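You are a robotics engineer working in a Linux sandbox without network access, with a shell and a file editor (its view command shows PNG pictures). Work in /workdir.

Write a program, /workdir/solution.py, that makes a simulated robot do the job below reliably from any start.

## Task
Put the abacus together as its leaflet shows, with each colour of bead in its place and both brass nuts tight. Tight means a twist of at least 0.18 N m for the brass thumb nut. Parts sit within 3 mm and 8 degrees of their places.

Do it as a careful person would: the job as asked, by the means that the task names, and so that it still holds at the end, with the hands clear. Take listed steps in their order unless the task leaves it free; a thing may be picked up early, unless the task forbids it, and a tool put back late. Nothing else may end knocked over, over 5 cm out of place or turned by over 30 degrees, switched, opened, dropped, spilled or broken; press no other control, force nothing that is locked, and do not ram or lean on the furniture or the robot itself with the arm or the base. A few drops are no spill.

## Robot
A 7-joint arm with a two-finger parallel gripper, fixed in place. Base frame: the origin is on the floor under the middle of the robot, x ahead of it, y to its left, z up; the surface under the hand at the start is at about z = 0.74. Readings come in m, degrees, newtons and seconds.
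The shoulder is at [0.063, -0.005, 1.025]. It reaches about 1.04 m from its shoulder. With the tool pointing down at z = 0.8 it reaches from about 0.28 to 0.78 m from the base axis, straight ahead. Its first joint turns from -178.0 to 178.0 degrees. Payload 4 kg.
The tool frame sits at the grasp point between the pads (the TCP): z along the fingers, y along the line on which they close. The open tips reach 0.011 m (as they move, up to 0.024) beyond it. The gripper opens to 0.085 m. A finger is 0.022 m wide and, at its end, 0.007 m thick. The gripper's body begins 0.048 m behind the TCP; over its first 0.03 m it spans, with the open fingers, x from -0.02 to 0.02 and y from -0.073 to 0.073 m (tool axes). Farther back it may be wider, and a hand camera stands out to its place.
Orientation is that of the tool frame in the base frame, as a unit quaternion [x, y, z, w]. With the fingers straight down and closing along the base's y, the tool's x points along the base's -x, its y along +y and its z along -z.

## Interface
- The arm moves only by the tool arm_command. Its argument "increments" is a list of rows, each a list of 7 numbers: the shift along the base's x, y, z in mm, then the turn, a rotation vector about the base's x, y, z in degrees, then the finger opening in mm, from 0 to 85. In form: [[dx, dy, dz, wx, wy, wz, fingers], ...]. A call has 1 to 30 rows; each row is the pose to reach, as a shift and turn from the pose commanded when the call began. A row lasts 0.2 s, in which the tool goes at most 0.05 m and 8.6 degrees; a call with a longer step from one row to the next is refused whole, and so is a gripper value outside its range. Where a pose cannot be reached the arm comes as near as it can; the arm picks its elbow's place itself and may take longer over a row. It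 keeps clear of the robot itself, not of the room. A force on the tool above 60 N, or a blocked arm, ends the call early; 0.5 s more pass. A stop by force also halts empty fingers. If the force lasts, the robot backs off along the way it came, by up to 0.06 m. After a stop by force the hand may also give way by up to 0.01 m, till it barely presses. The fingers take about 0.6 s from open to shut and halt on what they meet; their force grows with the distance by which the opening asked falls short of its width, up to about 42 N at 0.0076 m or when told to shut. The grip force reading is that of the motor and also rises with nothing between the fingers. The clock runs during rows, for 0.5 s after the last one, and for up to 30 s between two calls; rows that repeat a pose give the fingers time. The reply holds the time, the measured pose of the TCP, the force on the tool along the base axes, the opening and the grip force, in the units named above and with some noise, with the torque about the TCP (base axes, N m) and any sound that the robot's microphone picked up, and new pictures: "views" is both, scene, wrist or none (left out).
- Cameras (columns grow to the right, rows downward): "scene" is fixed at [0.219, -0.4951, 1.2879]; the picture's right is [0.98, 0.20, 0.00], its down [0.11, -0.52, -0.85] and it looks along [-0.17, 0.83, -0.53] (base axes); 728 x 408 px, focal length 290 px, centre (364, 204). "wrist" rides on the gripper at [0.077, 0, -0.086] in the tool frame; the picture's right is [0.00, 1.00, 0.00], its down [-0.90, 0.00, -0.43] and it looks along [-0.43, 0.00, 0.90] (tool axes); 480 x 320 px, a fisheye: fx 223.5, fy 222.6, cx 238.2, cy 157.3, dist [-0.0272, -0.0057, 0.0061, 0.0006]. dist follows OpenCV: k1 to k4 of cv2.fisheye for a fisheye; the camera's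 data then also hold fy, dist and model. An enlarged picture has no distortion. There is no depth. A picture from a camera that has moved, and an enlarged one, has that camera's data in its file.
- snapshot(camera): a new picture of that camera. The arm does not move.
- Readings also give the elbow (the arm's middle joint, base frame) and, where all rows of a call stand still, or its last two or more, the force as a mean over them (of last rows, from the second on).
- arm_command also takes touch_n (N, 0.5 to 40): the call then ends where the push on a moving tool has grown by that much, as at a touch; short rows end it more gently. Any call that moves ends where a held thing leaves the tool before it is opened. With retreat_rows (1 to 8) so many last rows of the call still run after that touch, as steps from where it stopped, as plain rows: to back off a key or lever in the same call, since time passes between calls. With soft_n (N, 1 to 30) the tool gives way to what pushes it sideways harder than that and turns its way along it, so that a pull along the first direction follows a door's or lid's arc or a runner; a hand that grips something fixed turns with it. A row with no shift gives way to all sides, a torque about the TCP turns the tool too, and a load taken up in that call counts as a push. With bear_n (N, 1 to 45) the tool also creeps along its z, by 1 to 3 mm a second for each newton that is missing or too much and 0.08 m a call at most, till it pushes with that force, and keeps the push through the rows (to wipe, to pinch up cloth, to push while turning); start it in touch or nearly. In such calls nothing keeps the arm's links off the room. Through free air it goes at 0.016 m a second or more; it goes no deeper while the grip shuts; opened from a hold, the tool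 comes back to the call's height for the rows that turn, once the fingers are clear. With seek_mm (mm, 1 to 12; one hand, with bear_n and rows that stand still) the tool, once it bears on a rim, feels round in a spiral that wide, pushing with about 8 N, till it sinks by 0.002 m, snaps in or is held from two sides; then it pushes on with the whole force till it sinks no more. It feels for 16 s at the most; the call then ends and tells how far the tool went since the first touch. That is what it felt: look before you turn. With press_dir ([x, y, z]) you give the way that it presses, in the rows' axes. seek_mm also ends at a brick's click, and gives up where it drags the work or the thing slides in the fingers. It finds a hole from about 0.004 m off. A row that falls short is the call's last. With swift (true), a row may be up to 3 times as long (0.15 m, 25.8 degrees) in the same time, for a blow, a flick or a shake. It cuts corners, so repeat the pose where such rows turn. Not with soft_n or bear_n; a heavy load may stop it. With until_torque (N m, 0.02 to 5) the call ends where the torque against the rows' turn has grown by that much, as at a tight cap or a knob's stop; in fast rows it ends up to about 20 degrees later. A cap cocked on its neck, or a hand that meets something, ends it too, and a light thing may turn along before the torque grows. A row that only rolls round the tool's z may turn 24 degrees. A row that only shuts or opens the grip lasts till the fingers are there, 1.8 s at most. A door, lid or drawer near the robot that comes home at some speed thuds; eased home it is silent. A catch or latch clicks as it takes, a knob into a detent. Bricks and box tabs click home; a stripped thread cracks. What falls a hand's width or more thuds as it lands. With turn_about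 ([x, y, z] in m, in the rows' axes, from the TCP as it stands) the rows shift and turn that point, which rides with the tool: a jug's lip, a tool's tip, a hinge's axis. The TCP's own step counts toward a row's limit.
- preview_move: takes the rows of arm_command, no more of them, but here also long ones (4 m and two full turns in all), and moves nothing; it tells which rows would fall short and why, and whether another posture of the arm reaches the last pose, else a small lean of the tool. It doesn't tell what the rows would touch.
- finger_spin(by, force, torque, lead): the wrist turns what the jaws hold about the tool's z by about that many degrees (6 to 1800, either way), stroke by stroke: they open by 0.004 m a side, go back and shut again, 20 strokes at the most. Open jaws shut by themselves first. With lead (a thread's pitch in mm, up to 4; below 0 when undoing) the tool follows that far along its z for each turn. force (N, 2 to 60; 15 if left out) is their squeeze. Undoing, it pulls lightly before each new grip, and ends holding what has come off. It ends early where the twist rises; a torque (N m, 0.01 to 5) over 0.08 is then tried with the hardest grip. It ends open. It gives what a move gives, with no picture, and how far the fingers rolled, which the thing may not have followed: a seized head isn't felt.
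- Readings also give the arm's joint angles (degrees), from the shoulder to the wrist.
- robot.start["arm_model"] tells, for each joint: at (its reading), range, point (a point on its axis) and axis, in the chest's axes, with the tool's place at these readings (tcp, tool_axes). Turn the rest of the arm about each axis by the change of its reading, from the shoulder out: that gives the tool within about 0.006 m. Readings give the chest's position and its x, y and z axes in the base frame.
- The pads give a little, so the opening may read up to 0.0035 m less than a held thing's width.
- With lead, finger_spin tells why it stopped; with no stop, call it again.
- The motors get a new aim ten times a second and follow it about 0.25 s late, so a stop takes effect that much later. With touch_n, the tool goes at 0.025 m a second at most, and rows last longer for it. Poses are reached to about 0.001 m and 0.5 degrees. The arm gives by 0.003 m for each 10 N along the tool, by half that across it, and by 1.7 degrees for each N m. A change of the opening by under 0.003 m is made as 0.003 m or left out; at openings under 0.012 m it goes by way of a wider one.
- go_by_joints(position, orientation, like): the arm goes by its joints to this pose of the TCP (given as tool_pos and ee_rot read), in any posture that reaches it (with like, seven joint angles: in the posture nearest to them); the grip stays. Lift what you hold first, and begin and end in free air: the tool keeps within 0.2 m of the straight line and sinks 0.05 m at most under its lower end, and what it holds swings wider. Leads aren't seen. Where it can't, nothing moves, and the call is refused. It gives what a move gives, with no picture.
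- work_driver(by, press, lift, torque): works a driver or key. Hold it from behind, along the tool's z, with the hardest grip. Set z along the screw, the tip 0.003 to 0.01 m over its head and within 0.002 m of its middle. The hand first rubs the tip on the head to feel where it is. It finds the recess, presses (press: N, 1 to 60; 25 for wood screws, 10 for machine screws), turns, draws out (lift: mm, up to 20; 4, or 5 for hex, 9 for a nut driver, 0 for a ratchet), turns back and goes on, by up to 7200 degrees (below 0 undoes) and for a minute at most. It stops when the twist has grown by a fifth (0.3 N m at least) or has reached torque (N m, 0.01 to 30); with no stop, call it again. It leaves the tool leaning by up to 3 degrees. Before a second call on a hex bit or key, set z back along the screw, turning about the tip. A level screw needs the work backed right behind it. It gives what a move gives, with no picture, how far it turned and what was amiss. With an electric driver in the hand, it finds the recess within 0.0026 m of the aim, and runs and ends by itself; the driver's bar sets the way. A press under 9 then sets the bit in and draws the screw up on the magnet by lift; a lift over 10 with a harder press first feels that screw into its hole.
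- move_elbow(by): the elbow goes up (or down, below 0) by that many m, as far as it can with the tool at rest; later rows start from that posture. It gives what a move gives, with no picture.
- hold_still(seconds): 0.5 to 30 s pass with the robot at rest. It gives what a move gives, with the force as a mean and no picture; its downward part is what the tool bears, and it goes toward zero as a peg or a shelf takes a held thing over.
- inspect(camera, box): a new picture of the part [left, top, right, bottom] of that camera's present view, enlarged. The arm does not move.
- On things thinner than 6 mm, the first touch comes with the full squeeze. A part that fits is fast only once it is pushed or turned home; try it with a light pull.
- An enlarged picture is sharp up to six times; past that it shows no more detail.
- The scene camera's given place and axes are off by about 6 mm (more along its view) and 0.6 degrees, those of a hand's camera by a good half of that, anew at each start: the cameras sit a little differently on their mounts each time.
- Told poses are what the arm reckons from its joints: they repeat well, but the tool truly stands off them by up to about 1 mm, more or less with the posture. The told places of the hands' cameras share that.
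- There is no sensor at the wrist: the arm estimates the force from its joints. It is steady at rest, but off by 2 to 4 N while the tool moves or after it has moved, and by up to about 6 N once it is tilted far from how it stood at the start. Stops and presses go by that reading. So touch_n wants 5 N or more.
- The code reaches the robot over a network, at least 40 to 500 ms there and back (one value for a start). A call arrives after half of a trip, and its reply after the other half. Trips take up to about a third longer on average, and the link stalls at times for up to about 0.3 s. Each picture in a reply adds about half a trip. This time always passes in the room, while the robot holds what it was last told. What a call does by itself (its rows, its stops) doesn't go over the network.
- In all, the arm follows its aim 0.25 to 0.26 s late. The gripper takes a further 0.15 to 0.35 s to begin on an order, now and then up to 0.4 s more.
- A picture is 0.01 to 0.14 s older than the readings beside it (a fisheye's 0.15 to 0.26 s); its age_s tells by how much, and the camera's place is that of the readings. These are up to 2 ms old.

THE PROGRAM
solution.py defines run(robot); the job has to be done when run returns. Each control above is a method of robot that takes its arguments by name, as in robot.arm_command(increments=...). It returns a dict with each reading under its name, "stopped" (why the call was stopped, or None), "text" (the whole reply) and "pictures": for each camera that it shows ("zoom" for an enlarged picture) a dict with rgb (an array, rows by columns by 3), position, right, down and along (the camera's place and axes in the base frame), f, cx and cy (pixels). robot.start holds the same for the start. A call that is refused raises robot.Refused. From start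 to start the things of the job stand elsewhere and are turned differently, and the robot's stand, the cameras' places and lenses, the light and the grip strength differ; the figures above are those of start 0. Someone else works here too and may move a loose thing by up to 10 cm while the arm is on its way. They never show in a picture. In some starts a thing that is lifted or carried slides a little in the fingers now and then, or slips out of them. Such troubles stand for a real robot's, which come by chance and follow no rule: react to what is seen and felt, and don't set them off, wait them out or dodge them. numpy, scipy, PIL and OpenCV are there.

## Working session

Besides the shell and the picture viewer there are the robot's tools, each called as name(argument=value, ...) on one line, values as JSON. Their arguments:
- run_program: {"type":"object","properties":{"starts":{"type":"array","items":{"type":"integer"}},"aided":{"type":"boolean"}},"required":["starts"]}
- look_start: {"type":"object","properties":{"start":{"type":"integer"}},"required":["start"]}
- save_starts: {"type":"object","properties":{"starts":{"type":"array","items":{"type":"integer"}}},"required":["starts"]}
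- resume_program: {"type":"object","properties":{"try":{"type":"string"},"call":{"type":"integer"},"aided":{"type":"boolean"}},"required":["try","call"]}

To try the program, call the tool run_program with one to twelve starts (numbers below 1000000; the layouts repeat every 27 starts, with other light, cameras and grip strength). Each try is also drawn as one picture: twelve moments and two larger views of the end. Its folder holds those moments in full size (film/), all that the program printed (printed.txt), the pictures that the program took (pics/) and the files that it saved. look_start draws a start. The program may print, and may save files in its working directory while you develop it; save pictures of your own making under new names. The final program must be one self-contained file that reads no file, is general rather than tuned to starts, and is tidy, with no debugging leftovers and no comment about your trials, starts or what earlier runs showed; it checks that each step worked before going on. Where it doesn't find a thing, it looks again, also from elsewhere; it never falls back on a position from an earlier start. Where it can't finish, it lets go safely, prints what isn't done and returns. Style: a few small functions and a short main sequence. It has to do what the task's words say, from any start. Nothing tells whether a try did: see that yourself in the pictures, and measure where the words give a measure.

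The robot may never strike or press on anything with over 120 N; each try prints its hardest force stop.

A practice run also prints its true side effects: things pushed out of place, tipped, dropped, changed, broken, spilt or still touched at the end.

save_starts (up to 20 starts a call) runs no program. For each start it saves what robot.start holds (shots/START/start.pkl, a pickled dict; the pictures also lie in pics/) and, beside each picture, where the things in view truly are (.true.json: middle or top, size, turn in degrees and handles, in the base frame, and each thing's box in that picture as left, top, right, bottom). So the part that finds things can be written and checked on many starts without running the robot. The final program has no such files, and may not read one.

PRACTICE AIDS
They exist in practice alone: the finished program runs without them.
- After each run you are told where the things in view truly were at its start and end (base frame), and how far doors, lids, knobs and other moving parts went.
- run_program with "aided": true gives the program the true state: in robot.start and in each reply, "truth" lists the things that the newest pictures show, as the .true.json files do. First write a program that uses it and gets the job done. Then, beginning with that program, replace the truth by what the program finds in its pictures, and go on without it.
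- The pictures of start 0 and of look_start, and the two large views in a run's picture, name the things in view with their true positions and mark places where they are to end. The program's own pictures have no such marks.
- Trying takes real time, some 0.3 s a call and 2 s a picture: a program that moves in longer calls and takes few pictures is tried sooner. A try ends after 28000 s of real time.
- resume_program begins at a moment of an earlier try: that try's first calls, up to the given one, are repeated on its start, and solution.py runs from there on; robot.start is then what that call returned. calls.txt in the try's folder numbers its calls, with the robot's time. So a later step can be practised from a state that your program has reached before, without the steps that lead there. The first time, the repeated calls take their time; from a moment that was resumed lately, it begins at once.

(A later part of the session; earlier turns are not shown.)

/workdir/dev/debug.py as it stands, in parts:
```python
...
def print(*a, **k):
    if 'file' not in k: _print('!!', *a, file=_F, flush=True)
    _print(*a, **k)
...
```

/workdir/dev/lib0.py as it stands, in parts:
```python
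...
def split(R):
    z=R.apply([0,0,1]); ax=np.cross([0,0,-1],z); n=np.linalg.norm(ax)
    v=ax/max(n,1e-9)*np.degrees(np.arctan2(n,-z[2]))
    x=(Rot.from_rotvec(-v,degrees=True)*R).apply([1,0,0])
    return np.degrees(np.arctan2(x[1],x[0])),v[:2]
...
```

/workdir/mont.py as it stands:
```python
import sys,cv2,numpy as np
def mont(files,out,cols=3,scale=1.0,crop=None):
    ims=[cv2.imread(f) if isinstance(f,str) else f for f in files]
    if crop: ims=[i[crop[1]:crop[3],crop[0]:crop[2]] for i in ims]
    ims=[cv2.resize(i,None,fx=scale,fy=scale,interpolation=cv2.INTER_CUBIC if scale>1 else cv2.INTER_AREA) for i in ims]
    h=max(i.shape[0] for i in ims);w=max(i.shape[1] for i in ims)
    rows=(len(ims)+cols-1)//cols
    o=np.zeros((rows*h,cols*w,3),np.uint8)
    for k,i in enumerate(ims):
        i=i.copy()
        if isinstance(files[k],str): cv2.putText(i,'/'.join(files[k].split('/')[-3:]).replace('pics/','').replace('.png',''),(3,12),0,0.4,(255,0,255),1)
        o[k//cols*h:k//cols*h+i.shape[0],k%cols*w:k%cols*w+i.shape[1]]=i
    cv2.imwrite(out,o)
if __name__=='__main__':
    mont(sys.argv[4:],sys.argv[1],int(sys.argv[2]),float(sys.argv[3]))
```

View /workdir/tmp/a.png

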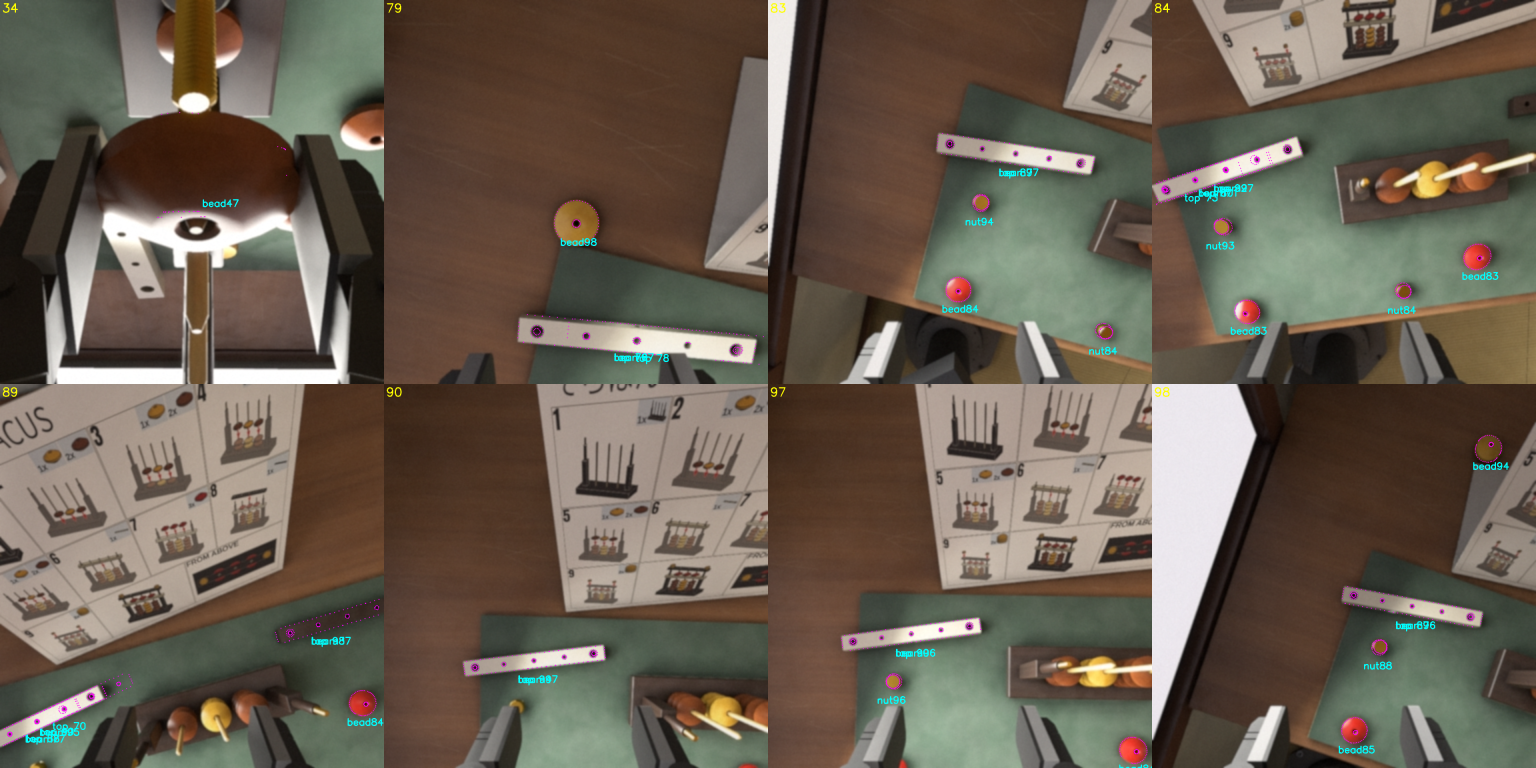

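View /workdir/runs/013_start9/film.png

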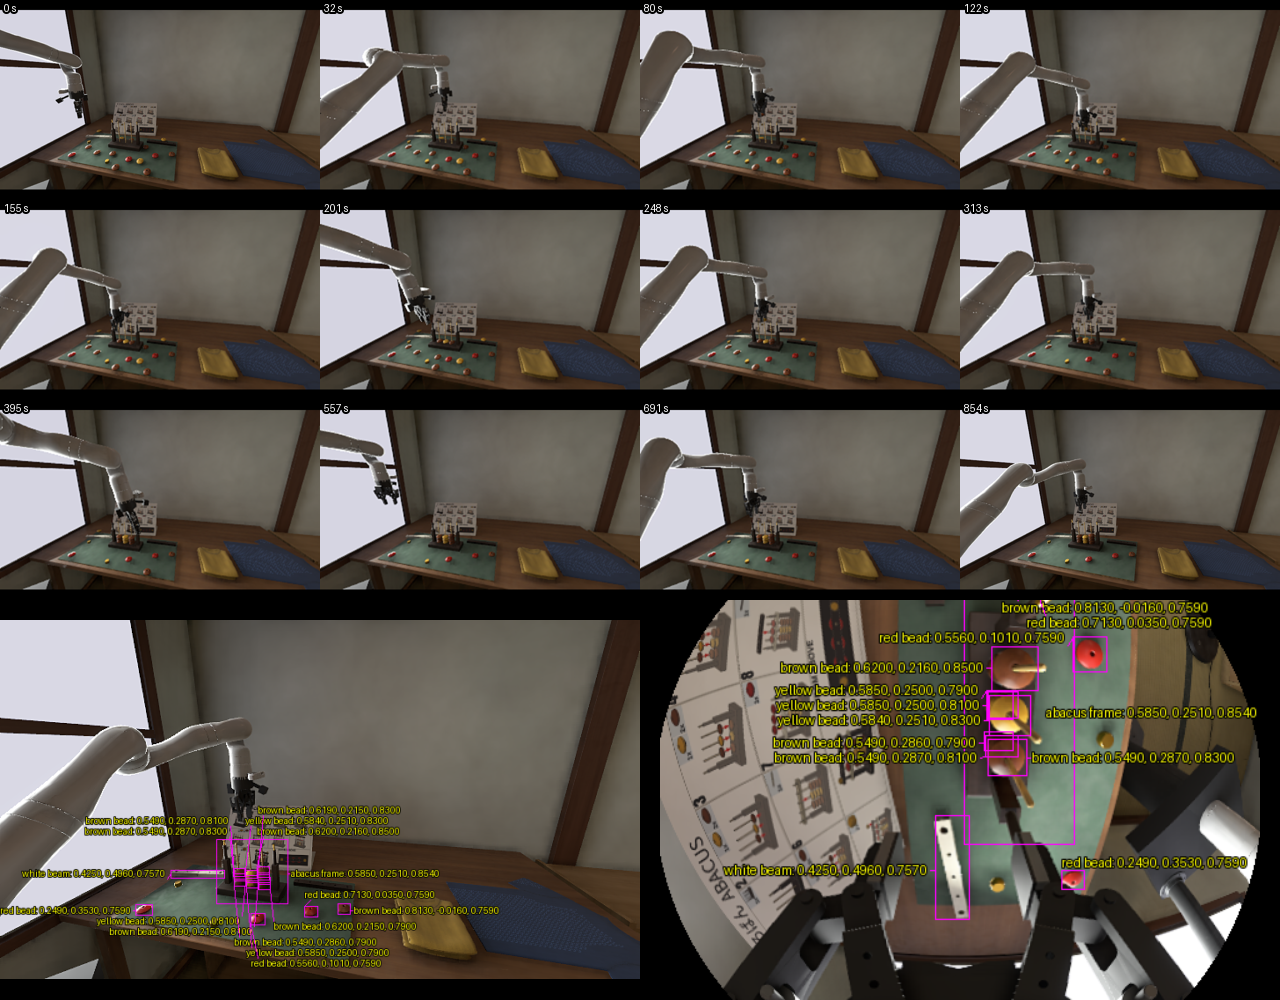

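```bash
cd /workdir && cat > rep.py <<'E'
"""compact report of runs"""
import sys,glob,re,numpy as np
num=lambda s:[float(x) for x in re.findall(r'-?\d+\.?\d*',s)]
for d in sorted(sum((glob.glob(f'/workdir/runs/{a}*') for a in sys.argv[1:]),[]),key=lambda s:int(s.split('start')[-1])):
    L=open(d+'/dbg.txt').read().replace('top bar','bar').split('\n'); o=[]
    for k in ('pick_up','track_frame','check_load','is_fitted'):
        v=sorted(int(float(l.split()[3])*100) for l in L if re.match(r'  v\d+ '+k,l)); o.append(f'{k[:5]} {v[:3]}')
    room=[num(l.split('room')[1])[0] for l in L if l.startswith('  plan')]; pit=sorted(int(num(l.split('pitch')[1])[0]) for l in L if l.startswith('  plan'))
    print(d.split('/')[-1],'stock',sum(l.startswith('  stock') for l in L),*o,'room',sorted(room)[:2],'pitch',[p for p in pit if p],L[-2][:9])
    cur=''
    for l in L:
        if l.startswith('INSTALL'): cur=l[8:]
        if 'check_load' in l and l.startswith('  v'):
            x=num(l.split(' d ')[1].split('inhand')[0])
            if max(map(abs,x[:3]))>1.8 or max(map(abs,x[3:]))>3: print('   slide',cur,l.split()[0],l.split()[3],x)
    s=''
    for l in L:
        if l.startswith('INSTALL nut'): s+='\n   nut'
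        elif s and 'rolled' in l: s+=f" z{num(l.split('[')[1])[2]:.1f}/{num(l.split('rolled')[1])[0]:.0f}"+('T' if 'torque asked' in l else '' if '## None' in l else l.split('##')[1][:50])
        elif s and 'screw_on' in l and 'force on' in l: s+=f" touch{num(l.split('[')[1])[2]:.1f}"
        elif s and 'check_load nut' in l: s+=' in'+str(num(l.split('inhand')[1].split('onframe')[0])[:5])
        elif s and 'is_fitted nut' in l: s+=' end'+str(num(l.split(' d ')[1])[:3])
    print(s[1:])
E
python3 rep.py 013; grep -h '^mount' runs/013*/dbg.txt | cut -c1-150; grep -A12 'stopped on its way' runs/013_start7/dbg.txt | grep plan | cut -c1-100;  grep 'stock.* \[9[01]' runs/013_start20/dbg.txt; grep 'plan' runs/013_start7/dbg.txt | grep red | cut -c1-80
```

```text
013_start1 stock 19 pick_ [88, 89, 95] track [82, 82, 83] check [75, 84, 87] is_fi [61, 65, 67] room [14.0, 14.0] pitch [10, 20] real 2572
   nut in[-0.2, -0.3, -23.0, -0.41, -0.04] z985.2/840 z983.0/890 z981.1/628 z981.0/578 z980.4/358 z980.2/512 end[-0.6, -0.1, -2.1]
   nut in[1.0, 0.1, -23.1, 0.14, -0.67] touch988.4 z987.1/810 z984.4/900 z983.2/622 it turns too hard, or the strokes slip, at about  z983.4/790 z983.6/721 z983.4/384T end[0.9, -0.4, -2.1]
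013_start7 stock 19 pick_ [66, 73, 79] track [80, 81, 82] check [77, 78, 84] is_fi [12, 12, 15] room [8.2, 8.6] pitch [10, 10] real 1656
   slide beam  0 140 v87 0.94 [-0.0, -0.3, -2.4, -0.49, -0.4, 0.05]
   slide nut  98 212 v134 0.86 [-0.7, 0.4, -0.8, -1.77, -3.39, -0.15]
   slide nut  98 212 v148 0.77 [1.2, 0.6, 0.5, 0.05, 15.55, -0.0]
   nut in[-0.5, 0.1, -21.8, -0.19, 0.06] z985.8/850 z984.5/890 z984.0/425T end[-0.6, 0.3, -1.2]
   nut in[-0.7, 0.4, -19.7, -1.77, -3.39] touch989.8 z987.0/120 the grip shut on nothing ['heard: thud', 'fingers z987.0/0 the jaws are shut, and hold nothing ['fingers rol z987.0/0 the jaws are shut, and hold nothing ['fingers rol z987.0/0 the jaws are shut, and hold nothing ['fingers rol z987.0/0 the jaws are shut, and hold nothing ['fingers rol z987.0/0 the jaws are shut, and hold nothing ['fingers rol end[2.0, -3.1, -21.5] end[2.1, 2.4, -20.8] in[1.2, 0.6, -18.4, 0.05, 15.55] touch986.7 z985.6/120 the grip shut on nothing ['heard: thud', 'fingers z985.6/0 the jaws are shut, and hold nothing ['fingers rol z985.6/0 the jaws are shut, and hold nothing ['fingers rol z985.6/0 the jaws are shut, and hold nothing ['fingers rol z985.6/0 the jaws are shut, and hold nothing ['fingers rol z985.6/0 the jaws are shut, and hold nothing ['fingers rol end[-0.2, -3.2, -22.4] end[-2.5, 2.7, -20.2] in[0.6, 0.2, -21.1, 0.21, 8.38] touch986.7 z989.4/840 z996.6/119 the grip shut on nothing ['fingers rolled: 119.0' z996.6/0 the grip shut on nothing ['fingers rolled: 0.0',  z996.6/0 the jaws are shut, and hold nothing ['fingers rol z996.6/0 the jaws are shut, and hold nothing ['fingers rol z996.6/0 the jaws are shut, and hold nothing ['fingers rol end[0.7, -4.2, 1.4]
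013_start9 stock 19 pick_ [95, 96, 96] track [82, 83, 83] check [47, 83, 85] is_fi [65, 66, 67] room [9.1, 11.5] pitch [10, 20, 20] real 781.
   slide bead brown -50 62 v34 0.47 [5.1, 3.5, -1.6, 0.99, -31.55, 0.26]

013_start12 stock 20 pick_ [87, 91, 93] track [76, 79, 80] check [66, 79, 79] is_fi [63, 65, 66] room [5.8, 6.1] pitch [10, 20, 30] real 1468
   slide bead brown 50 102 v81 0.90 [-0.0, 0.1, -2.1, -0.1, 0.23, -0.0]
   slide bar  0 196 v114 0.79 [-1.1, 0.3, 2.0, 0.73, -0.33, -0.01]
   nut in[-0.0, 0.4, -19.9, 0.44, -0.73] touch985.5 z982.5/920 z980.4/900 z980.4/322T end[0.1, -0.3, 0.8]
   nut in[-1.1, 0.5, -21.4, 0.49, -0.25] z983.9/920 z981.9/900 z981.2/321T end[-0.2, 0.1, -1.4]
013_start20 stock 19 pick_ [93, 94, 97] track [82, 84, 85] check [83, 83, 86] is_fi [64, 65, 66] room [6.1, 15.1] pitch [10] real 400.

013_start26 stock 19 pick_ [5, 89, 91] track [79, 82, 83] check [49, 57, 80] is_fi [12, 23, 66] room [16.6, 17.3] pitch [10, 10, 20, 20, 30, 40] real 1457
   slide bead brown -50 82 v55 0.58 [6.1, -2.0, 0.3, -1.4, -11.46, -0.25]
   slide bead brown -50 82 v56 0.49 [-8.9, 1.4, -0.3, 0.91, 10.23, -0.08]
   slide bead brown 50 82 v74 0.90 [0.5, 0.2, 2.7, -0.08, -0.38, -0.0]
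   nut in[0.5, -0.1, -19.7, -0.24, -0.23] z983.6/820 z980.7/910 z980.8/424T end[0.2, -0.3, -1.6]
   nut end[-0.6, 4.4, 1.4] end[0.9, -2.7, 0.5] in[-0.3, -0.2, -21.2, -0.33, 8.72] touch987.4 z986.1/830 z994.4/681 the grip shut on nothing ['fingers rolled: 681.0' z994.4/0 the jaws are shut, and hold nothing ['fingers rol z994.4/0 the jaws are shut, and hold nothing ['fingers rol z994.4/0 the jaws are shut, and hold nothing ['fingers rol z994.4/0 the jaws are shut, and hold nothing ['fingers rol end[0.4, 0.2, 0.7]
mount [ 4.1 -1.4  2.1] [0.09, -0.01, 0.08] frame [585.1 250.5 748.5] [0.0, 0.0, 134.85] mat [567.1 224.1 748.5] [0.0, 0.0, -45.12]
mount [-3.8  2.7 -0.5] [-0.2, 0.02, 0.14] frame [507.8 208.8 748.5] [0.0, 0.0, 54.06] mat [547.9 205.9 748.5] [0.0, 0.0, -45.08]
mount [-1.4 -3.9 -0.2] [0.34, 0.04, 0.28] frame [583.4 252.3 748.5] [0.0, 0.0, 135.02] mat [540.2 214.5 748.5] [0.0, 0.0, -45.01]
mount [-4.  -3.   2.5] [0.09, 0.12, -0.01] frame [584.3 251.  748.5] [0.0, 0.0, 134.87] mat [567.2 223.9 748.5] [0.0, 0.0, -45.0]
mount [-4.3 -4.3 -1.1] [0.14, 0.5, 0.07] frame [514.1 252.2 748.5] [0.0, 0.0, 135.01] mat [496.8 225.5 748.5] [0.0, 0.0, -44.98]
mount [-1.  -2.5 -3.1] [0.1, -0.03, 0.16] frame [583.9 250.7 748.5] [0.0, 0.0, 134.97] mat [566.6 223.9 748.5] [0.0, 0.0, -45.03]
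  stock brown bead [909.6 136.5 751.8] tilt 27 0.84
  plan red bead [392.  175.4 758.5] tilt 0 sc 0.97 hold [ 0.   0.  15.2] pitch 0
  plan red bead [625.1  91.1 759.1] tilt 0 sc 0.98 hold [ 0.   0.  15.2] pitch 0
  plan red bead [177.  440.8 758.4] tilt 0 sc 0.94 hold [ 0.   0.  15.2] pitch 0
  plan red bead [208.4 311.4 758.2] tilt 0 sc 0.96 hold [ 0.   0.  15.2] pitch 0
```

```bash
cd /workdir && grep -n -i 'spin' runs/013_start1/calls.txt | cut -c1-250; grep -A400 'INSTALL nut' runs/013_start7/dbg.txt | grep -E 'plan|  v.*nut' | cut -c1-130;  grep -A400 'INSTALL nut' runs/013_start1/dbg.txt | grep -E 'plan|  v.*nut' | cut -c1-130; export OMP_NUM_THREADS=1; python3 dev/ov.py 013_start7 5 .75 131 132 134 146 148; cp tmp/a.png tmp/b.png; python3 dev/ov.py 013_start1 5 .75 114 115 117 118 122; python3 mont.py tmp/a.png 1 1 tmp/b.png tmp/a.png
```

```text
388:388 681.4 s finger_spin
389:389 754.5 s finger_spin
390:390 826.1 s finger_spin
391:391 892.6 s finger_spin
392:392 959.9 s finger_spin
393:393 1034.6 s finger_spin
416:416 1129.4 s finger_spin
417:417 1201.4 s finger_spin
418:418 1274.3 s finger_spin
419:419 1350.3 s finger_spin
420:420 1424.8 s finger_spin
421:421 1480.6 s finger_spin
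  plan  nut [561.1  62.9 753.6] tilt 0 sc 0.98 hold [ 0.   0.  21.9] pitch 0 polar [  7.2 505.  775.5   0.   -0.    7.8] room [32.
  v127 pick_up nut 0.82 d [-0.9 -0.5  2. ] [-0.33, -0.29, 0.0]
  v129 check_load nut 0.87 d [-0.5  0.1  0.1] [-0.19, 0.06, -0.0] inhand [ -0.5   0.1 -21.8] [-0.19, 0.06, -0.0] onframe [-97.7   
  v130 is_fitted nut 0.91 d [-0.6  0.3 -1.2] [0.65, 0.27, 0.0]
  plan  nut [344.5 140.1 761. ] tilt 0 sc 0.91 hold [ 0.   0.  18.9] pitch 0 polar [ 26.2 317.1 779.9   0.   -0.    3.8] room [84.
  v132 pick_up nut 0.73 d [ 2.9 -0.4  1.2] [3.61, -2.96, -0.0]
  v134 check_load nut 0.86 d [-0.7  0.4 -0.8] [-1.77, -3.39, -0.15] inhand [ -0.7   0.4 -19.7] [-1.77, -3.39, -0.15] onframe [ 98.
  v135 is_fitted nut 0.12 d [  2.   -3.1 -21.5] [0.4, -0.27, -0.0]
  v136 is_fitted nut 0.18 d [  2.1   2.4 -20.8] [-0.37, 0.04, -0.0]
  plan  nut [562.5 441.3 755.9] tilt 6 sc 0.81 hold [ 0.   0.  18.9] pitch 0 polar [ 41.1 669.8 774.6  -3.3   5.5 153.9] room [8.6
  v146 pick_up nut 0.66 d [ 4.3  1.3 -0.2] [1.15, -4.6, -0.0]
  v148 check_load nut 0.77 d [1.2 0.6 0.5] [0.05, 15.55, -0.0] inhand [  1.2   0.6 -18.4] [0.05, 15.55, -0.0] onframe [ 96.   -0.4
  v149 is_fitted nut 0.12 d [ -0.2  -3.2 -22.4] [0.34, 0.05, -0.0]
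  v150 is_fitted nut 0.17 d [ -2.5   2.7 -20.2] [-0.09, 0.13, -0.0]
  plan  nut [567.6 411.5 746.5] tilt 0 sc 0.92 hold [-3.8  0.  21.6] pitch 10 polar [ 39.  649.7 768.1   9.9   1.    6. ] room [15
  v160 pick_up nut 0.79 d [-1.8 -0.3  0.3] [0.46, 3.65, -0.0]
  v162 check_load nut 0.84 d [0.5 0.2 0.9] [0.21, -1.62, -0.0] inhand [  0.6   0.2 -21.1] [0.21, 8.38, -0.02] onframe [ 97.4  -0.9
  v163 is_fitted nut 0.86 d [ 0.7 -4.2  1.4] [0.86, 0.02, -0.0]
  plan  nut [465.5  80.4 752. ] tilt 0 sc 0.94 hold [ 0.   0.  23.4] pitch 0 polar [ 11.2 413.4 775.4   0.   -0.    3.8] room [97.
  v115 pick_up nut 0.88 d [-0.7  1.6  2.5] [-0.18, 0.17, -0.0]
  v117 check_load nut 0.88 d [-0.2 -0.3  0.4] [-0.41, -0.04, 0.0] inhand [ -0.2  -0.3 -23. ] [-0.41, -0.04, 0.0] onframe [-97.9  -
  v118 is_fitted nut 0.92 d [-0.6 -0.1 -2.1] [0.76, -0.02, -0.0]
  plan  nut [319.  386.6 750.7] tilt 0 sc 0.96 hold [ 0.   0.  23.4] pitch 0 polar [ 56.2 465.4 774.1   0.   -0.    3.8] room [113
  v120 pick_up nut 0.89 d [-1.2  0.   4.8] [-0.16, -0.45, 0.0]
  v122 check_load nut 0.90 d [1.  0.1 0.3] [0.14, -0.67, -0.0] inhand [  1.    0.1 -23.1] [0.14, -0.67, -0.0] onframe [ 97.2   0.3
  v123 is_fitted nut 0.89 d [ 0.9 -0.4 -2.1] [0.82, -0.17, 0.0]
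```

View /workdir/tmp/a.png

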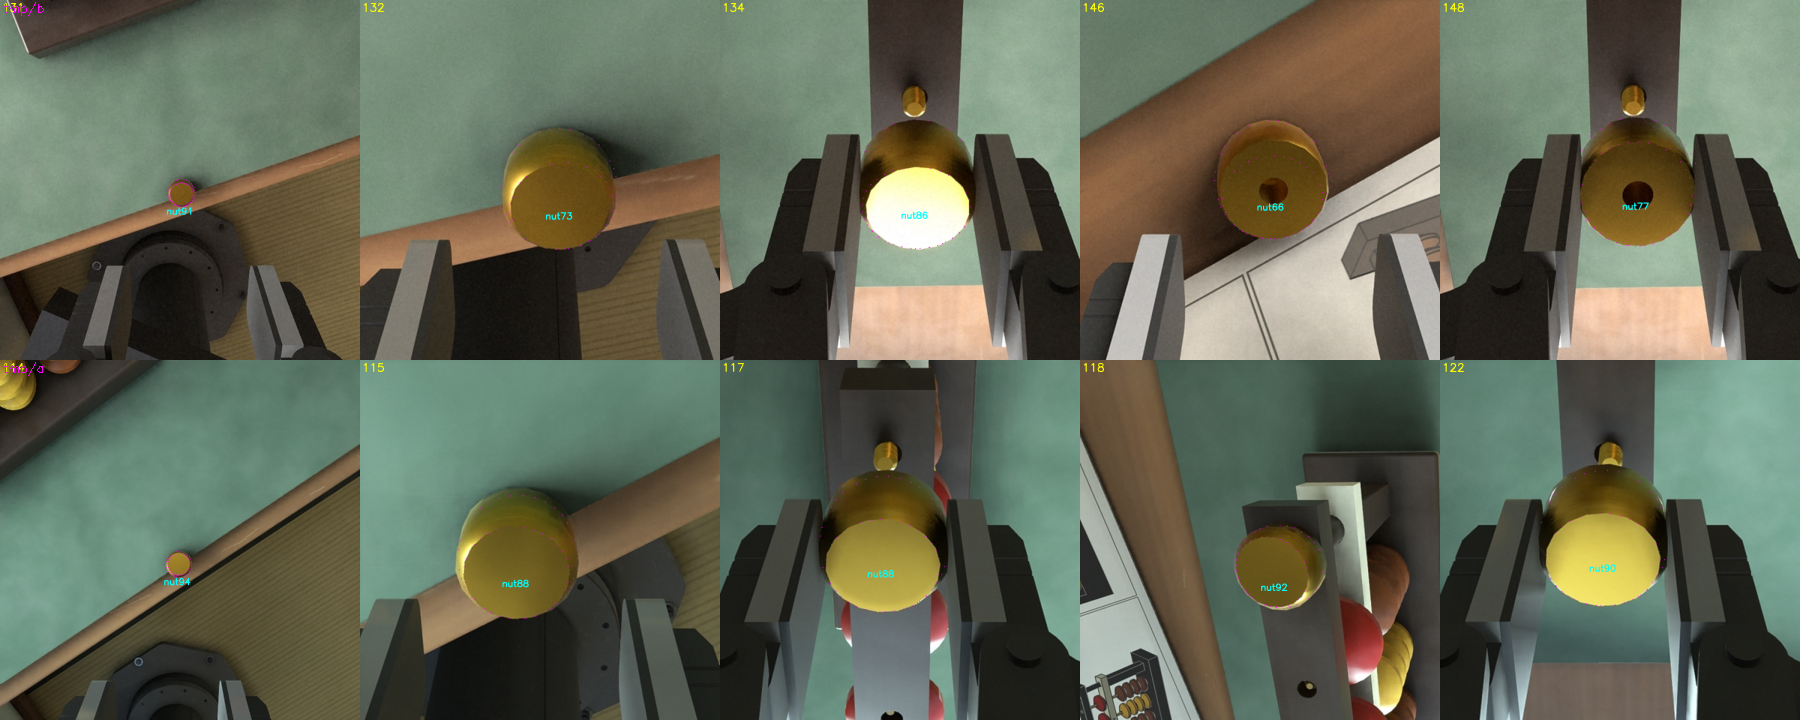

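```bash
cd /workdir && wc -l src/*.py && cat src/a_geom.py src/b_shapes.py
```

```text
   93 src/a_geom.py
  140 src/b_shapes.py
  168 src/c_vision.py
   40 src/d_plan.py
  118 src/e_arm.py
  311 src/f_task.py
  870 total
"""Puts the abacus together: lower beads, beam, red beads, top bar and both thumb nuts.

Things are found and measured by matching their outlines to the edges in wrist pictures.
Lengths are in mm, angles in degrees; a pose is a 4x4 matrix, in the base frame unless noted.
"""
from dataclasses import dataclass, replace
from functools import partial
from itertools import product
from typing import Callable

import cv2
import numpy as np
from numpy.linalg import inv, norm
from scipy import fft
from scipy.optimize import least_squares
from scipy.spatial.transform import Rotation

TABLE, MAT_TOP = 740.0, 748.5
SHOULDER = np.array([60.0, 0.0, 1025.0])
WRIST, REACH = 309.5, 728.0    # from the TCP to the wrist, and from there to the shoulder at most
TRAVEL_Z, SURVEY_Z = 1040.0, 1110.0

# The frame: places along its row, and heights over its foot.
RODS, STUDS = (-50, 0, 50), (-98, 98)
BASE_TOP, LEDGE, POST_TOP, ROD_TOP, STUD_TOP = 32, 132, 188, 202, 210
NUT_TORQUE = 0.3


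class Trouble(Exception):
    """A step has failed."""


# ---------------------------------------------------------------- geometry

def pose(at=(0, 0, 0), turn=(0, 0, 0)):
    m = np.eye(4)
    m[:3, :3] = cv2.Rodrigues(np.radians(turn))[0]
    m[:3, 3] = at
    return m


def yawed(angle):
    return pose(turn=(0, 0, angle))


def raised(m, by):
    return pose((0, 0, by)) @ m


def moved(m, points):
    return np.asarray(points) @ m[:3, :3].T + m[:3, 3]


def turn_of(m):
    return Rotation.from_matrix(m[:3, :3]).as_rotvec(degrees=True)


def tilt_of(m):
    return np.degrees(np.arccos(min(1, abs(m[2, 2]))))


def distance(a, b):
    return norm(a[:3, 3] - b[:3, 3])


DOWN = pose(turn=(180, 0, 0))


def from_polar(azimuth, radius, z, lean=0, cant=0, roll=0):
    """Tool pose about the arm's first joint; lean points the fingers outward, roll 0 has the camera outside."""
    column = pose((*SHOULDER[:2], 0), (0, 0, azimuth))
    return column @ pose((radius, 0, z), (cant, -lean, 0)) @ yawed(roll) @ DOWN


def to_polar(m):
    x, y = m[:2, 3] - SHOULDER[:2]
    azimuth = np.degrees(np.arctan2(y, x))
    local = yawed(-azimuth) @ m
    lean, cant = local[:2, 2] / max(norm(local[:2, 2]), 1e-9) * tilt_of(local)
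    upright = pose(turn=(-cant, lean, 0)) @ local
    roll = np.degrees(np.arctan2(upright[1, 0], upright[0, 0]))
    return np.array([azimuth, np.hypot(x, y), m[2, 3], lean, cant, roll])


def within_reach(polar):
    """The tool pose at these polar coordinates, leaned outward as far as the arm needs."""
    for extra in range(60):
        m = from_polar(*np.add(polar, [0, 0, 0, extra, 0, 0]))
        if norm(moved(m, (0, 0, -WRIST)) - SHOULDER) < REACH - 8:
            return m
    raise Trouble("a place is out of reach")


# ---------------------------------------------------------------- shapes
# An outline is an array of rows (point, direction) in the thing's own frame, as seen from `eye`.
# A solid is (pose of its middle, half sizes, is_round): a box or an upright cylinder.

UPRIGHTS = [(pose((x, 0, 0)), half, is_round) for places, half, is_round in (
    (RODS, (3, 3, ROD_TOP), True), (STUDS, (3, 3, STUD_TOP), True),
    (STUDS, (6, 6, POST_TOP), True), (STUDS, (10, 11, LEDGE), False)) for x in places]


def solid_of(thing):
    return thing.pose, thing.shape.half, thing.shape.is_round


def gap(solid, points):
    """Distance from the solid to each point, negative inside."""
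    at, half, is_round = solid
    local = abs(moved(inv(at), points))
    beyond = local - half
    if is_round:
        beyond = np.stack([norm(local[..., :2], axis=-1) - half[0], beyond[..., 2]], axis=-1)
    return norm(np.maximum(beyond, 0), axis=-1) + np.minimum(beyond.max(-1), 0)


def line(a, b, n):
    a, b = np.array(a, float), np.array(b, float)
    return np.hstack([np.linspace(a, b, 2 * n + 1)[1::2], np.tile((b - a) / norm(b - a), (n, 1))])


def arc(eye, x, z, radius, n, side="all"):
    middle = np.arctan2(eye[1], eye[0] - x) + np.pi * (side == "far")
    a = middle + np.linspace(-1, 1, 2 * n + 1)[1::2] * (np.pi if side == "all" else 1.45)
    return np.c_[x + radius * np.cos(a), radius * np.sin(a), np.full(n, z), -np.sin(a), np.cos(a), np.zeros(n)]


def shaft(eye, x, low, high, radius, n):
    middle = np.arctan2(eye[1], eye[0] - x)
    spread = np.arccos(min(1, radius / np.hypot(eye[1], eye[0] - x)))
    sides = [(x + radius * np.cos(a), radius * np.sin(a)) for a in (middle - spread, middle + spread)]
    return np.vstack([line((*side, low), (*side, high), n) for side in sides])


def slab(eye, length, width, low, high, n, m):
    edges = []
    for s in (-1, 1):
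        z = low if s * eye[1] > width else high
        edges.append(line((2 - length, s * width, z), (length - 2, s * width, z), n))
        z = low if s * eye[0] > length else high
        edges.append(line((s * length, 2 - width, z), (s * length, width - 2, z), m))
    return np.vstack(edges)


def barrel(eye, profile, n):
    """Silhouette of a convex turned part whose upper half has the given (height, radius) corners."""
    z, radius = np.vstack([profile, np.multiply(profile, (-1, 1))]).T
    level = np.cross(eye, (0, 0, 1)) / np.hypot(eye[0], eye[1])
    across = level, np.cross(eye, level) / norm(eye)
    a = np.linspace(0, 2 * np.pi, n, endpoint=False)
    normals = np.c_[np.cos(a), np.sin(a)] @ across + np.multiply(eye, radius.max() / norm(eye) ** 2)
    outward = norm(normals[:, :2], axis=1, keepdims=True)
    corner = (outward * radius + normals[:, 2:] * z).argmax(1)
    return np.c_[normals[:, :2] / outward * radius[corner, None], z[corner], np.cross(normals, eye) / norm(eye)]


def bead_outline(eye):
    return np.vstack([barrel(eye, [(2.5, 21), (10, 4.8)], 48), arc(eye, 0, 9, 3.5, 20)])


def nut_outline(eye):
    return np.vstack([barrel(eye, [(0, 13), (5, 12.3), (8, 11)], 32), arc(eye, 0, 8, 11, 36)])


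def bar_outline(eye, end_hole):
    holes = [arc(eye, x, 8, 3.25, 10) for x in RODS] + [arc(eye, x, 8, end_hole, 14) for x in STUDS]
    return np.vstack([slab(eye, 116, 12, -8, 8, 30, 5)] + holes)


def frame_outline(eye, fitted=()):
    """The frame and its bars, as far as its uprights and the fitted parts leave them in sight."""
    edges = [slab(eye, 124.3, 42.1, 6, 30.3, 20, 12)]
    for x in RODS:
        edges += [shaft(eye, x, BASE_TOP, ROD_TOP - 8, 3, 20), arc(eye, x, ROD_TOP, 1.3, 4, "far")]
    for x in STUDS:
        edges += [shaft(eye, x, LEDGE, POST_TOP - 4, 6, 8), shaft(eye, x, POST_TOP, STUD_TOP - 1, 3, 8),
                  arc(eye, x, STUD_TOP, 2.1, 8, "far")]
    for bar in (part for part in fitted if not part.shape.is_round):
        edges.append(bar.shape.outline(eye - bar.pose[:3, 3]) + np.r_[bar.pose[:3, 3], 0, 0, 0])
    edges = np.vstack(edges)
    sight = eye - edges[:, None, :3]
    rays = edges[:, None, :3] + sight / norm(sight, axis=2, keepdims=True) * np.arange(2, 200, 4)[:, None]
    solids = UPRIGHTS + [solid_of(part) for part in fitted]
    return edges[np.min([gap(solid, rays).min(1) for solid in solids], axis=0) > -0.5]


def mat_outline(eye):
    return slab(eye, 374, 166, 0, 0, 120, 60)


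@dataclass(frozen=True)
class Shape:
    name: str
    outline: Callable
    half: tuple            # half of its length, width and height
    scan_z: float          # own height of the edges by which it is sought from above
    origin_z: float        # height of its origin over the mat
    is_round: bool = False


BEAD = Shape("bead", bead_outline, (21, 21, 10), 0, 10, True)
NUT = Shape("nut", nut_outline, (13, 13, 8), 8, 8, True)
BEAM = Shape("beam", partial(bar_outline, end_hole=6.3), (116, 12, 8), 8, 8)
TOP_BAR = Shape("top bar", partial(bar_outline, end_hole=3.2), (116, 12, 8), 8, 8)
FRAME = Shape("frame", frame_outline, (125, 42.5, BASE_TOP), 30.3, 0)
MAT = Shape("mat", mat_outline, (374, 166, 0), 0, 0)


@dataclass(eq=False)
class Thing:
    shape: Shape
    pose: np.ndarray
    score: float = 0       # share of its outline that the picture shows
    colour: str = ""


def fingertip(opening):
    """How far the fingers reach beyond the TCP."""
    return np.sqrt(57.15 ** 2 - (opening / 2 - 5.1) ** 2) - 32.2


def hand_spheres(opening):
    """The hand as rows (x, y, z, radius) in the tool frame."""
    y, tip = opening / 2, fingertip(opening)
    finger = [(x, y + dy, tip, 0) for x in (-11, 0, 11) for dy in (0, 7)]
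    finger += [(x, y + 6.5, tip - dz, 6.5) for x in (-5, 5) for dz in (10, 21, 32)]
    finger += [(0, y + 17, tip - 50, 15), (0, y / 2 + 36, -50, 15), (0, 52, -72, 17),
               (0, 14, -67, 22), (58, 24, -145, 23)]
    body = [(80, 0, -95, 20), (55, 0, -108, 12), (-38, 0, -88, 20), (-38, 0, -105, 20)]
    body += [(0, 0, z, 40 if z > -220 else 48) for z in range(-115, -330, -30)]
    return np.vstack([finger, np.multiply(finger, (1, -1, 1, 1)), body])
```

```bash
cd /workdir && cat src/c_vision.py src/d_plan.py
```

```text
# ---------------------------------------------------------------- vision

def sample(image, uv):
    flat = np.reshape(uv, (-1, uv.shape[-2], 2)).astype(np.float32)
    values = cv2.remap(image, flat, None, cv2.INTER_LINEAR, borderMode=cv2.BORDER_REPLICATE)
    return values.reshape(uv.shape[:-1] + image.shape[2:])


def edge_field(rgb):
    """Edge directions as complex numbers of twice the angle; clear edges have a length near 1."""
    red, green, blue = np.moveaxis(np.sqrt(rgb + 10), -1, 0)
    layers = np.dstack([(red + green + blue) / 3, 1.5 * (red - green), green - blue])
    slope = cv2.Scharr(layers, -1, 1, 0) + 1j * cv2.Scharr(layers, -1, 0, 1)
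    return ((slope ** 2).sum(2) / ((abs(slope) ** 2).sum(2) + 2.5 ** 2)).astype(np.complex64)


def camera_pose(picture):
    axes = Rotation.from_matrix(np.column_stack([picture[k] for k in ("right", "down", "along")]))
    return pose(np.multiply(picture["position"], 1000), axes.as_rotvec(degrees=True))


class View:
    """An enlarged wrist picture; `mount` is the shared correction of the camera's told place."""

    def __init__(self, picture, mount):
        self.told, self.mount, self.f = camera_pose(picture), mount, picture["f"]
        self.centre = np.array([picture["cx"], picture["cy"]]) - 0.5
        self.rgb = cv2.GaussianBlur(picture["rgb"].astype(np.float32), (0, 0), 0.8)
        self.field = edge_field(self.rgb)[..., None].view(np.float32)
        self.free = np.zeros(self.rgb.shape[:2], np.uint8)
        self.free[4:-4, 4:-4] = 1

    def hide(self, corners):
        cv2.fillConvexPoly(self.free, cv2.convexHull(self.pixels(corners).astype(np.int32)), 0)

    @property
    def camera(self):
        return self.told @ self.mount

    def project(self, local):
        return local[..., :2] / np.maximum(local[..., 2:], 1) * self.f + self.centre

    def pixels(self, points):
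        return self.project(moved(inv(self.camera), points))

    def scale(self, thing):
        """Pixels per mm at the thing."""
        return self.f / max(50, (inv(self.camera) @ thing.pose)[2, 3])

    def trace(self, thing):
        """The thing's outline: its points, their pixels and normals, and which of them are in sight."""
        local = inv(self.camera) @ thing.pose
        points, directions = np.hsplit(thing.shape.outline(inv(local)[:3, 3]), 2)
        uv = self.project(moved(local, points))
        along = self.project(moved(local, points + 0.01 * directions)) - uv
        normals = along[:, ::-1] * (1, -1) / (norm(along, axis=1, keepdims=True) + 1e-12)
        return points, uv, normals, sample(self.free, uv) > 0

    def agreement(self, thing, shifts=((0, 0),)):
        """How well the picture's edges follow the outline, for each shift of it in pixels."""
        _, uv, normals, seen = self.trace(thing)
        x, y = normals.T * seen
        field = sample(self.field, uv + np.array(shifts)[:, None])
        total = field[..., 0] @ (x * x - y * y) + field[..., 1] @ (2 * x * y)
        return total / max(seen.sum(), 0.4 * len(seen))

    def matches(self, thing, reach):
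        """Outline points, their normals, the strong edges within `reach` pixels of them, and weights."""
        points, uv, normals, seen = self.trace(thing)
        steps = np.arange(-reach - 1, reach + 1.1, 0.5)
        across = uv[:, None] + steps[:, None] * normals[:, None]
        profile = sum(sample(self.rgb, across + k * normals[:, None, ::-1] * (1, -1)) for k in (-1, 0, 1)) / 3
        slope = norm(profile[:, 2:] - profile[:, :-2], axis=2)
        before, here, after, steps = slope[:, :-2], slope[:, 1:-1], slope[:, 2:], steps[2:-2]
        merit = here * ((here >= after) & (here > before)) * np.exp(-(steps / reach) ** 2)
        best = np.arange(len(uv)), merit.argmax(1)
        bend = np.minimum(before[best] - 2 * here[best] + after[best], -1e-6)
        offset = steps[best[1]] + 0.25 * np.clip((before[best] - after[best]) / bend, -1, 1)
        weights = np.clip((merit[best] - 1.5) / 6, 0, 1) * seen
        return points, normals, uv + offset[:, None] * normals, weights


def solve(start, spread, sightings, tolerance):
    """Least-squares pose, and change of the camera's mount, for (view, matches) pairs.

    `spread` tells how uncertain the pose's six coordinates are, and then those of the mount, if any.
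    """
    def unpack(x):
        x = np.pad(x * spread, (0, 12 - len(x)))
        return start @ pose(x[:3], x[3:6]), pose(x[6:9], x[9:])

    def misfit(x):
        at, mount = unpack(x)
        errors = [x]
        for view, (points, normals, edges, weights) in sightings:
            uv = view.project(moved(inv(view.camera @ mount) @ at, points))
            error = ((uv - edges) * normals).sum(1) / tolerance
            errors.append(weights * np.sign(error) * np.sqrt(np.log1p(error ** 2)))
        return np.concatenate(errors)

    return unpack(least_squares(misfit, np.zeros(len(spread)), max_nfev=8).x)


def measure(view, thing, spread, slack, variants=(np.eye(4),)):
    """The thing as the view shows it, up to `slack` from where it was thought to be."""
    scale = view.scale(thing)
    steps = np.linspace(-slack, slack, 2 * int(min(slack * scale, 22)) + 3) * scale
    shifts = np.array(list(product(steps, steps)))
    scores = np.array([view.agreement(replace(thing, pose=thing.pose @ v), shifts) for v in variants])
    variant, shift = np.unravel_index(scores.argmax(), scores.shape)
    move = view.camera[:3, :2] @ shifts[shift] / scale
    ray = thing.pose[:3, 3] - view.camera[:3, 3]
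    start = pose(move - ray * move[2] / ray[2]) @ thing.pose @ variants[variant]
    found = replace(thing, pose=start)
    for reach in (max(3, round(1.5 * scale)), 3, 2):
        found.pose, _ = solve(start, spread, [(view, view.matches(found, reach))], reach / 4)
    found.score = view.agreement(found)[0]
    return found


def scan(views, shape, cell, floor, most):
    """Likely things of that shape, from the edges in the views as they would lie seen from above."""
    size = 384
    middle = np.mean([view.camera[:2, 3] for view in views], axis=0)
    x, y = np.meshgrid(*(m + cell * (np.arange(size) - size / 2) for m in middle))
    ground = np.dstack([x, y, np.full_like(x, MAT_TOP + shape.origin_z + shape.scan_z)])
    field = cover = 0
    for view in views:
        uv = view.pixels(ground)
        free = sample(view.free, uv)
        field, cover = field + edge_field(sample(view.rgb, uv)) * free, cover + free
    spectrum = fft.fft2(field / np.maximum(cover, 1))
    outline = shape.outline((0.1, 0.1, 1000))
    outline = outline[abs(outline[:, 2] - shape.scan_z) < 3]
    best, best_yaw = np.zeros((2, size, size), np.float32)
    for yaw in [0] if shape.is_round else np.arange(0, 180, np.degrees(1.5 * cell / shape.half[0])):
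        columns, rows, _ = np.round(moved(yawed(yaw), outline[:, :3]) / cell).astype(int).T
        template = np.zeros((size, size), np.complex64)
        np.add.at(template, (rows, columns), -(moved(yawed(yaw), outline[:, 3:]) @ (1, 1j, 0)) ** 2)
        score = fft.ifft2(spectrum * fft.fft2(template).conj()).real / len(outline)
        best_yaw[score > best], best = yaw, np.maximum(score, best)
    peaks = zip(*np.nonzero((best > floor) & (best == cv2.dilate(best, np.ones((11, 11))))))
    things = [Thing(shape, pose((x[p], y[p], MAT_TOP + shape.origin_z), (0, 0, best_yaw[p])), best[p]) for p in peaks]
    return sorted(things, key=lambda thing: -thing.score)[:most]


def colour_of(view, bead):
    ring = np.vstack([arc((1, 0, 0), 0, z, radius, 24)[:, :3] for z, radius in ((8, 9), (6, 13), (4, 17))])
    red, green, blue = sample(view.rgb, view.pixels(moved(bead.pose, ring))).T
    vivid = (red + 5) / (blue + 5) >= np.median((red + 5) / (blue + 5))
    hue = np.median(((green - blue) / np.maximum(red - blue, 1))[vivid])
    return "red" if hue < 0.15 else "brown" if hue < 0.55 else "yellow"


def tilts(angle):
    return [np.eye(4)] + [pose(turn=angle * yawed(way)[:3, 0]) for way in range(0, 360, 45)]


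def spot(view):
    """The parts that lie in plain sight."""
    parts = [measure(view, t, (5, 5, 8, 8, 8, 0), 4, tilts(28)) for t in scan([view], BEAD, 2, 0.45, 20)]
    parts += [measure(view, t, (5, 5, 5, 3, 3, 0), 4) for t in scan([view], NUT, 2, 0.55, 8)]
    parts += [measure(view, replace(t, shape=shape), (5, 5, 4, 0.5, 1, 2), 6)
              for t in scan([view], TOP_BAR, 2, 0.4, 8) for shape in (BEAM, TOP_BAR)]
    parts = [t for t in parts if t.score * view.trace(t)[3].mean() > 0.72]
    return [replace(t, colour=colour_of(view, t)) if t.shape is BEAD else t for t in parts]


# ---------------------------------------------------------------- room for the hand

def clearance(tools, opening, solids):
    """For each tool pose, the least distance between the hand or forearm and the solids."""
    tools, spheres = np.array(tools), hand_spheres(opening)
    hand = np.einsum("nij,kj->nki", tools[:, :3, :3], spheres[:, :3]) + tools[:, None, :3, 3]
    forearm = hand[:, -1:] + (SHOULDER - hand[:, -1:]) * np.linspace(0.06, 0.4, 6)[:, None]
    centres, radii = np.hstack([hand, forearm]), np.r_[spheres[:, 3], [48] * 6]
    return np.min([(gap(solid, centres) - radii).min(1) for solid in solids], axis=0)


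def awkwardness(tools, opening, solids):
    """A cost for each tool pose that grows as the hand gets cramped or the arm nears its limits."""
    rolls = np.array([abs(to_polar(tool)[5]) for tool in tools])
    stretch = np.array([norm(moved(tool, (0, 0, -WRIST)) - SHOULDER) for tool in tools])
    room = clearance(tools, opening, solids)
    cost = 8 * np.exp(-np.maximum(room, 0) / 5) - 2 * np.minimum(room, 0) + 0.3 * (rolls / 90) ** 2
    return np.where((rolls > 155) | (stretch > REACH) | (stretch < 280), np.inf, cost)


def holds(shape):
    """Ways to grip a part across its y axis, as (cost, tool pose in the part's frame)."""
    slides = (0,) if shape.is_round else range(-75, 76, 15)
    offsets = (-5, 0, 5) if shape is BEAD else (0,)
    for pitch, slide, offset, short in product(range(-30, 41, 10), slides, offsets, (0, 1.5, 3, 4.5)):
        depth = shape.half[2] - 2.5 - short - fingertip(2 * shape.half[1])
        cost = abs(pitch) / 15 + abs(slide) / 25 + abs(offset) / 10 + short * 0.4
        cost += 6 * (shape is NUT and pitch != 0)
        yield cost, pose((slide, 0, 0), (0, -pitch, 0)) @ DOWN @ pose((offset, 0, depth))


def distinct(things):
    """The things without those that overlap an earlier one."""
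    kept = []
    for thing in things:
        if all(min(gap(solid_of(thing), k.pose[:3, 3]), gap(solid_of(k), thing.pose[:3, 3])) > 8 for k in kept):
            kept.append(thing)
    return kept
```

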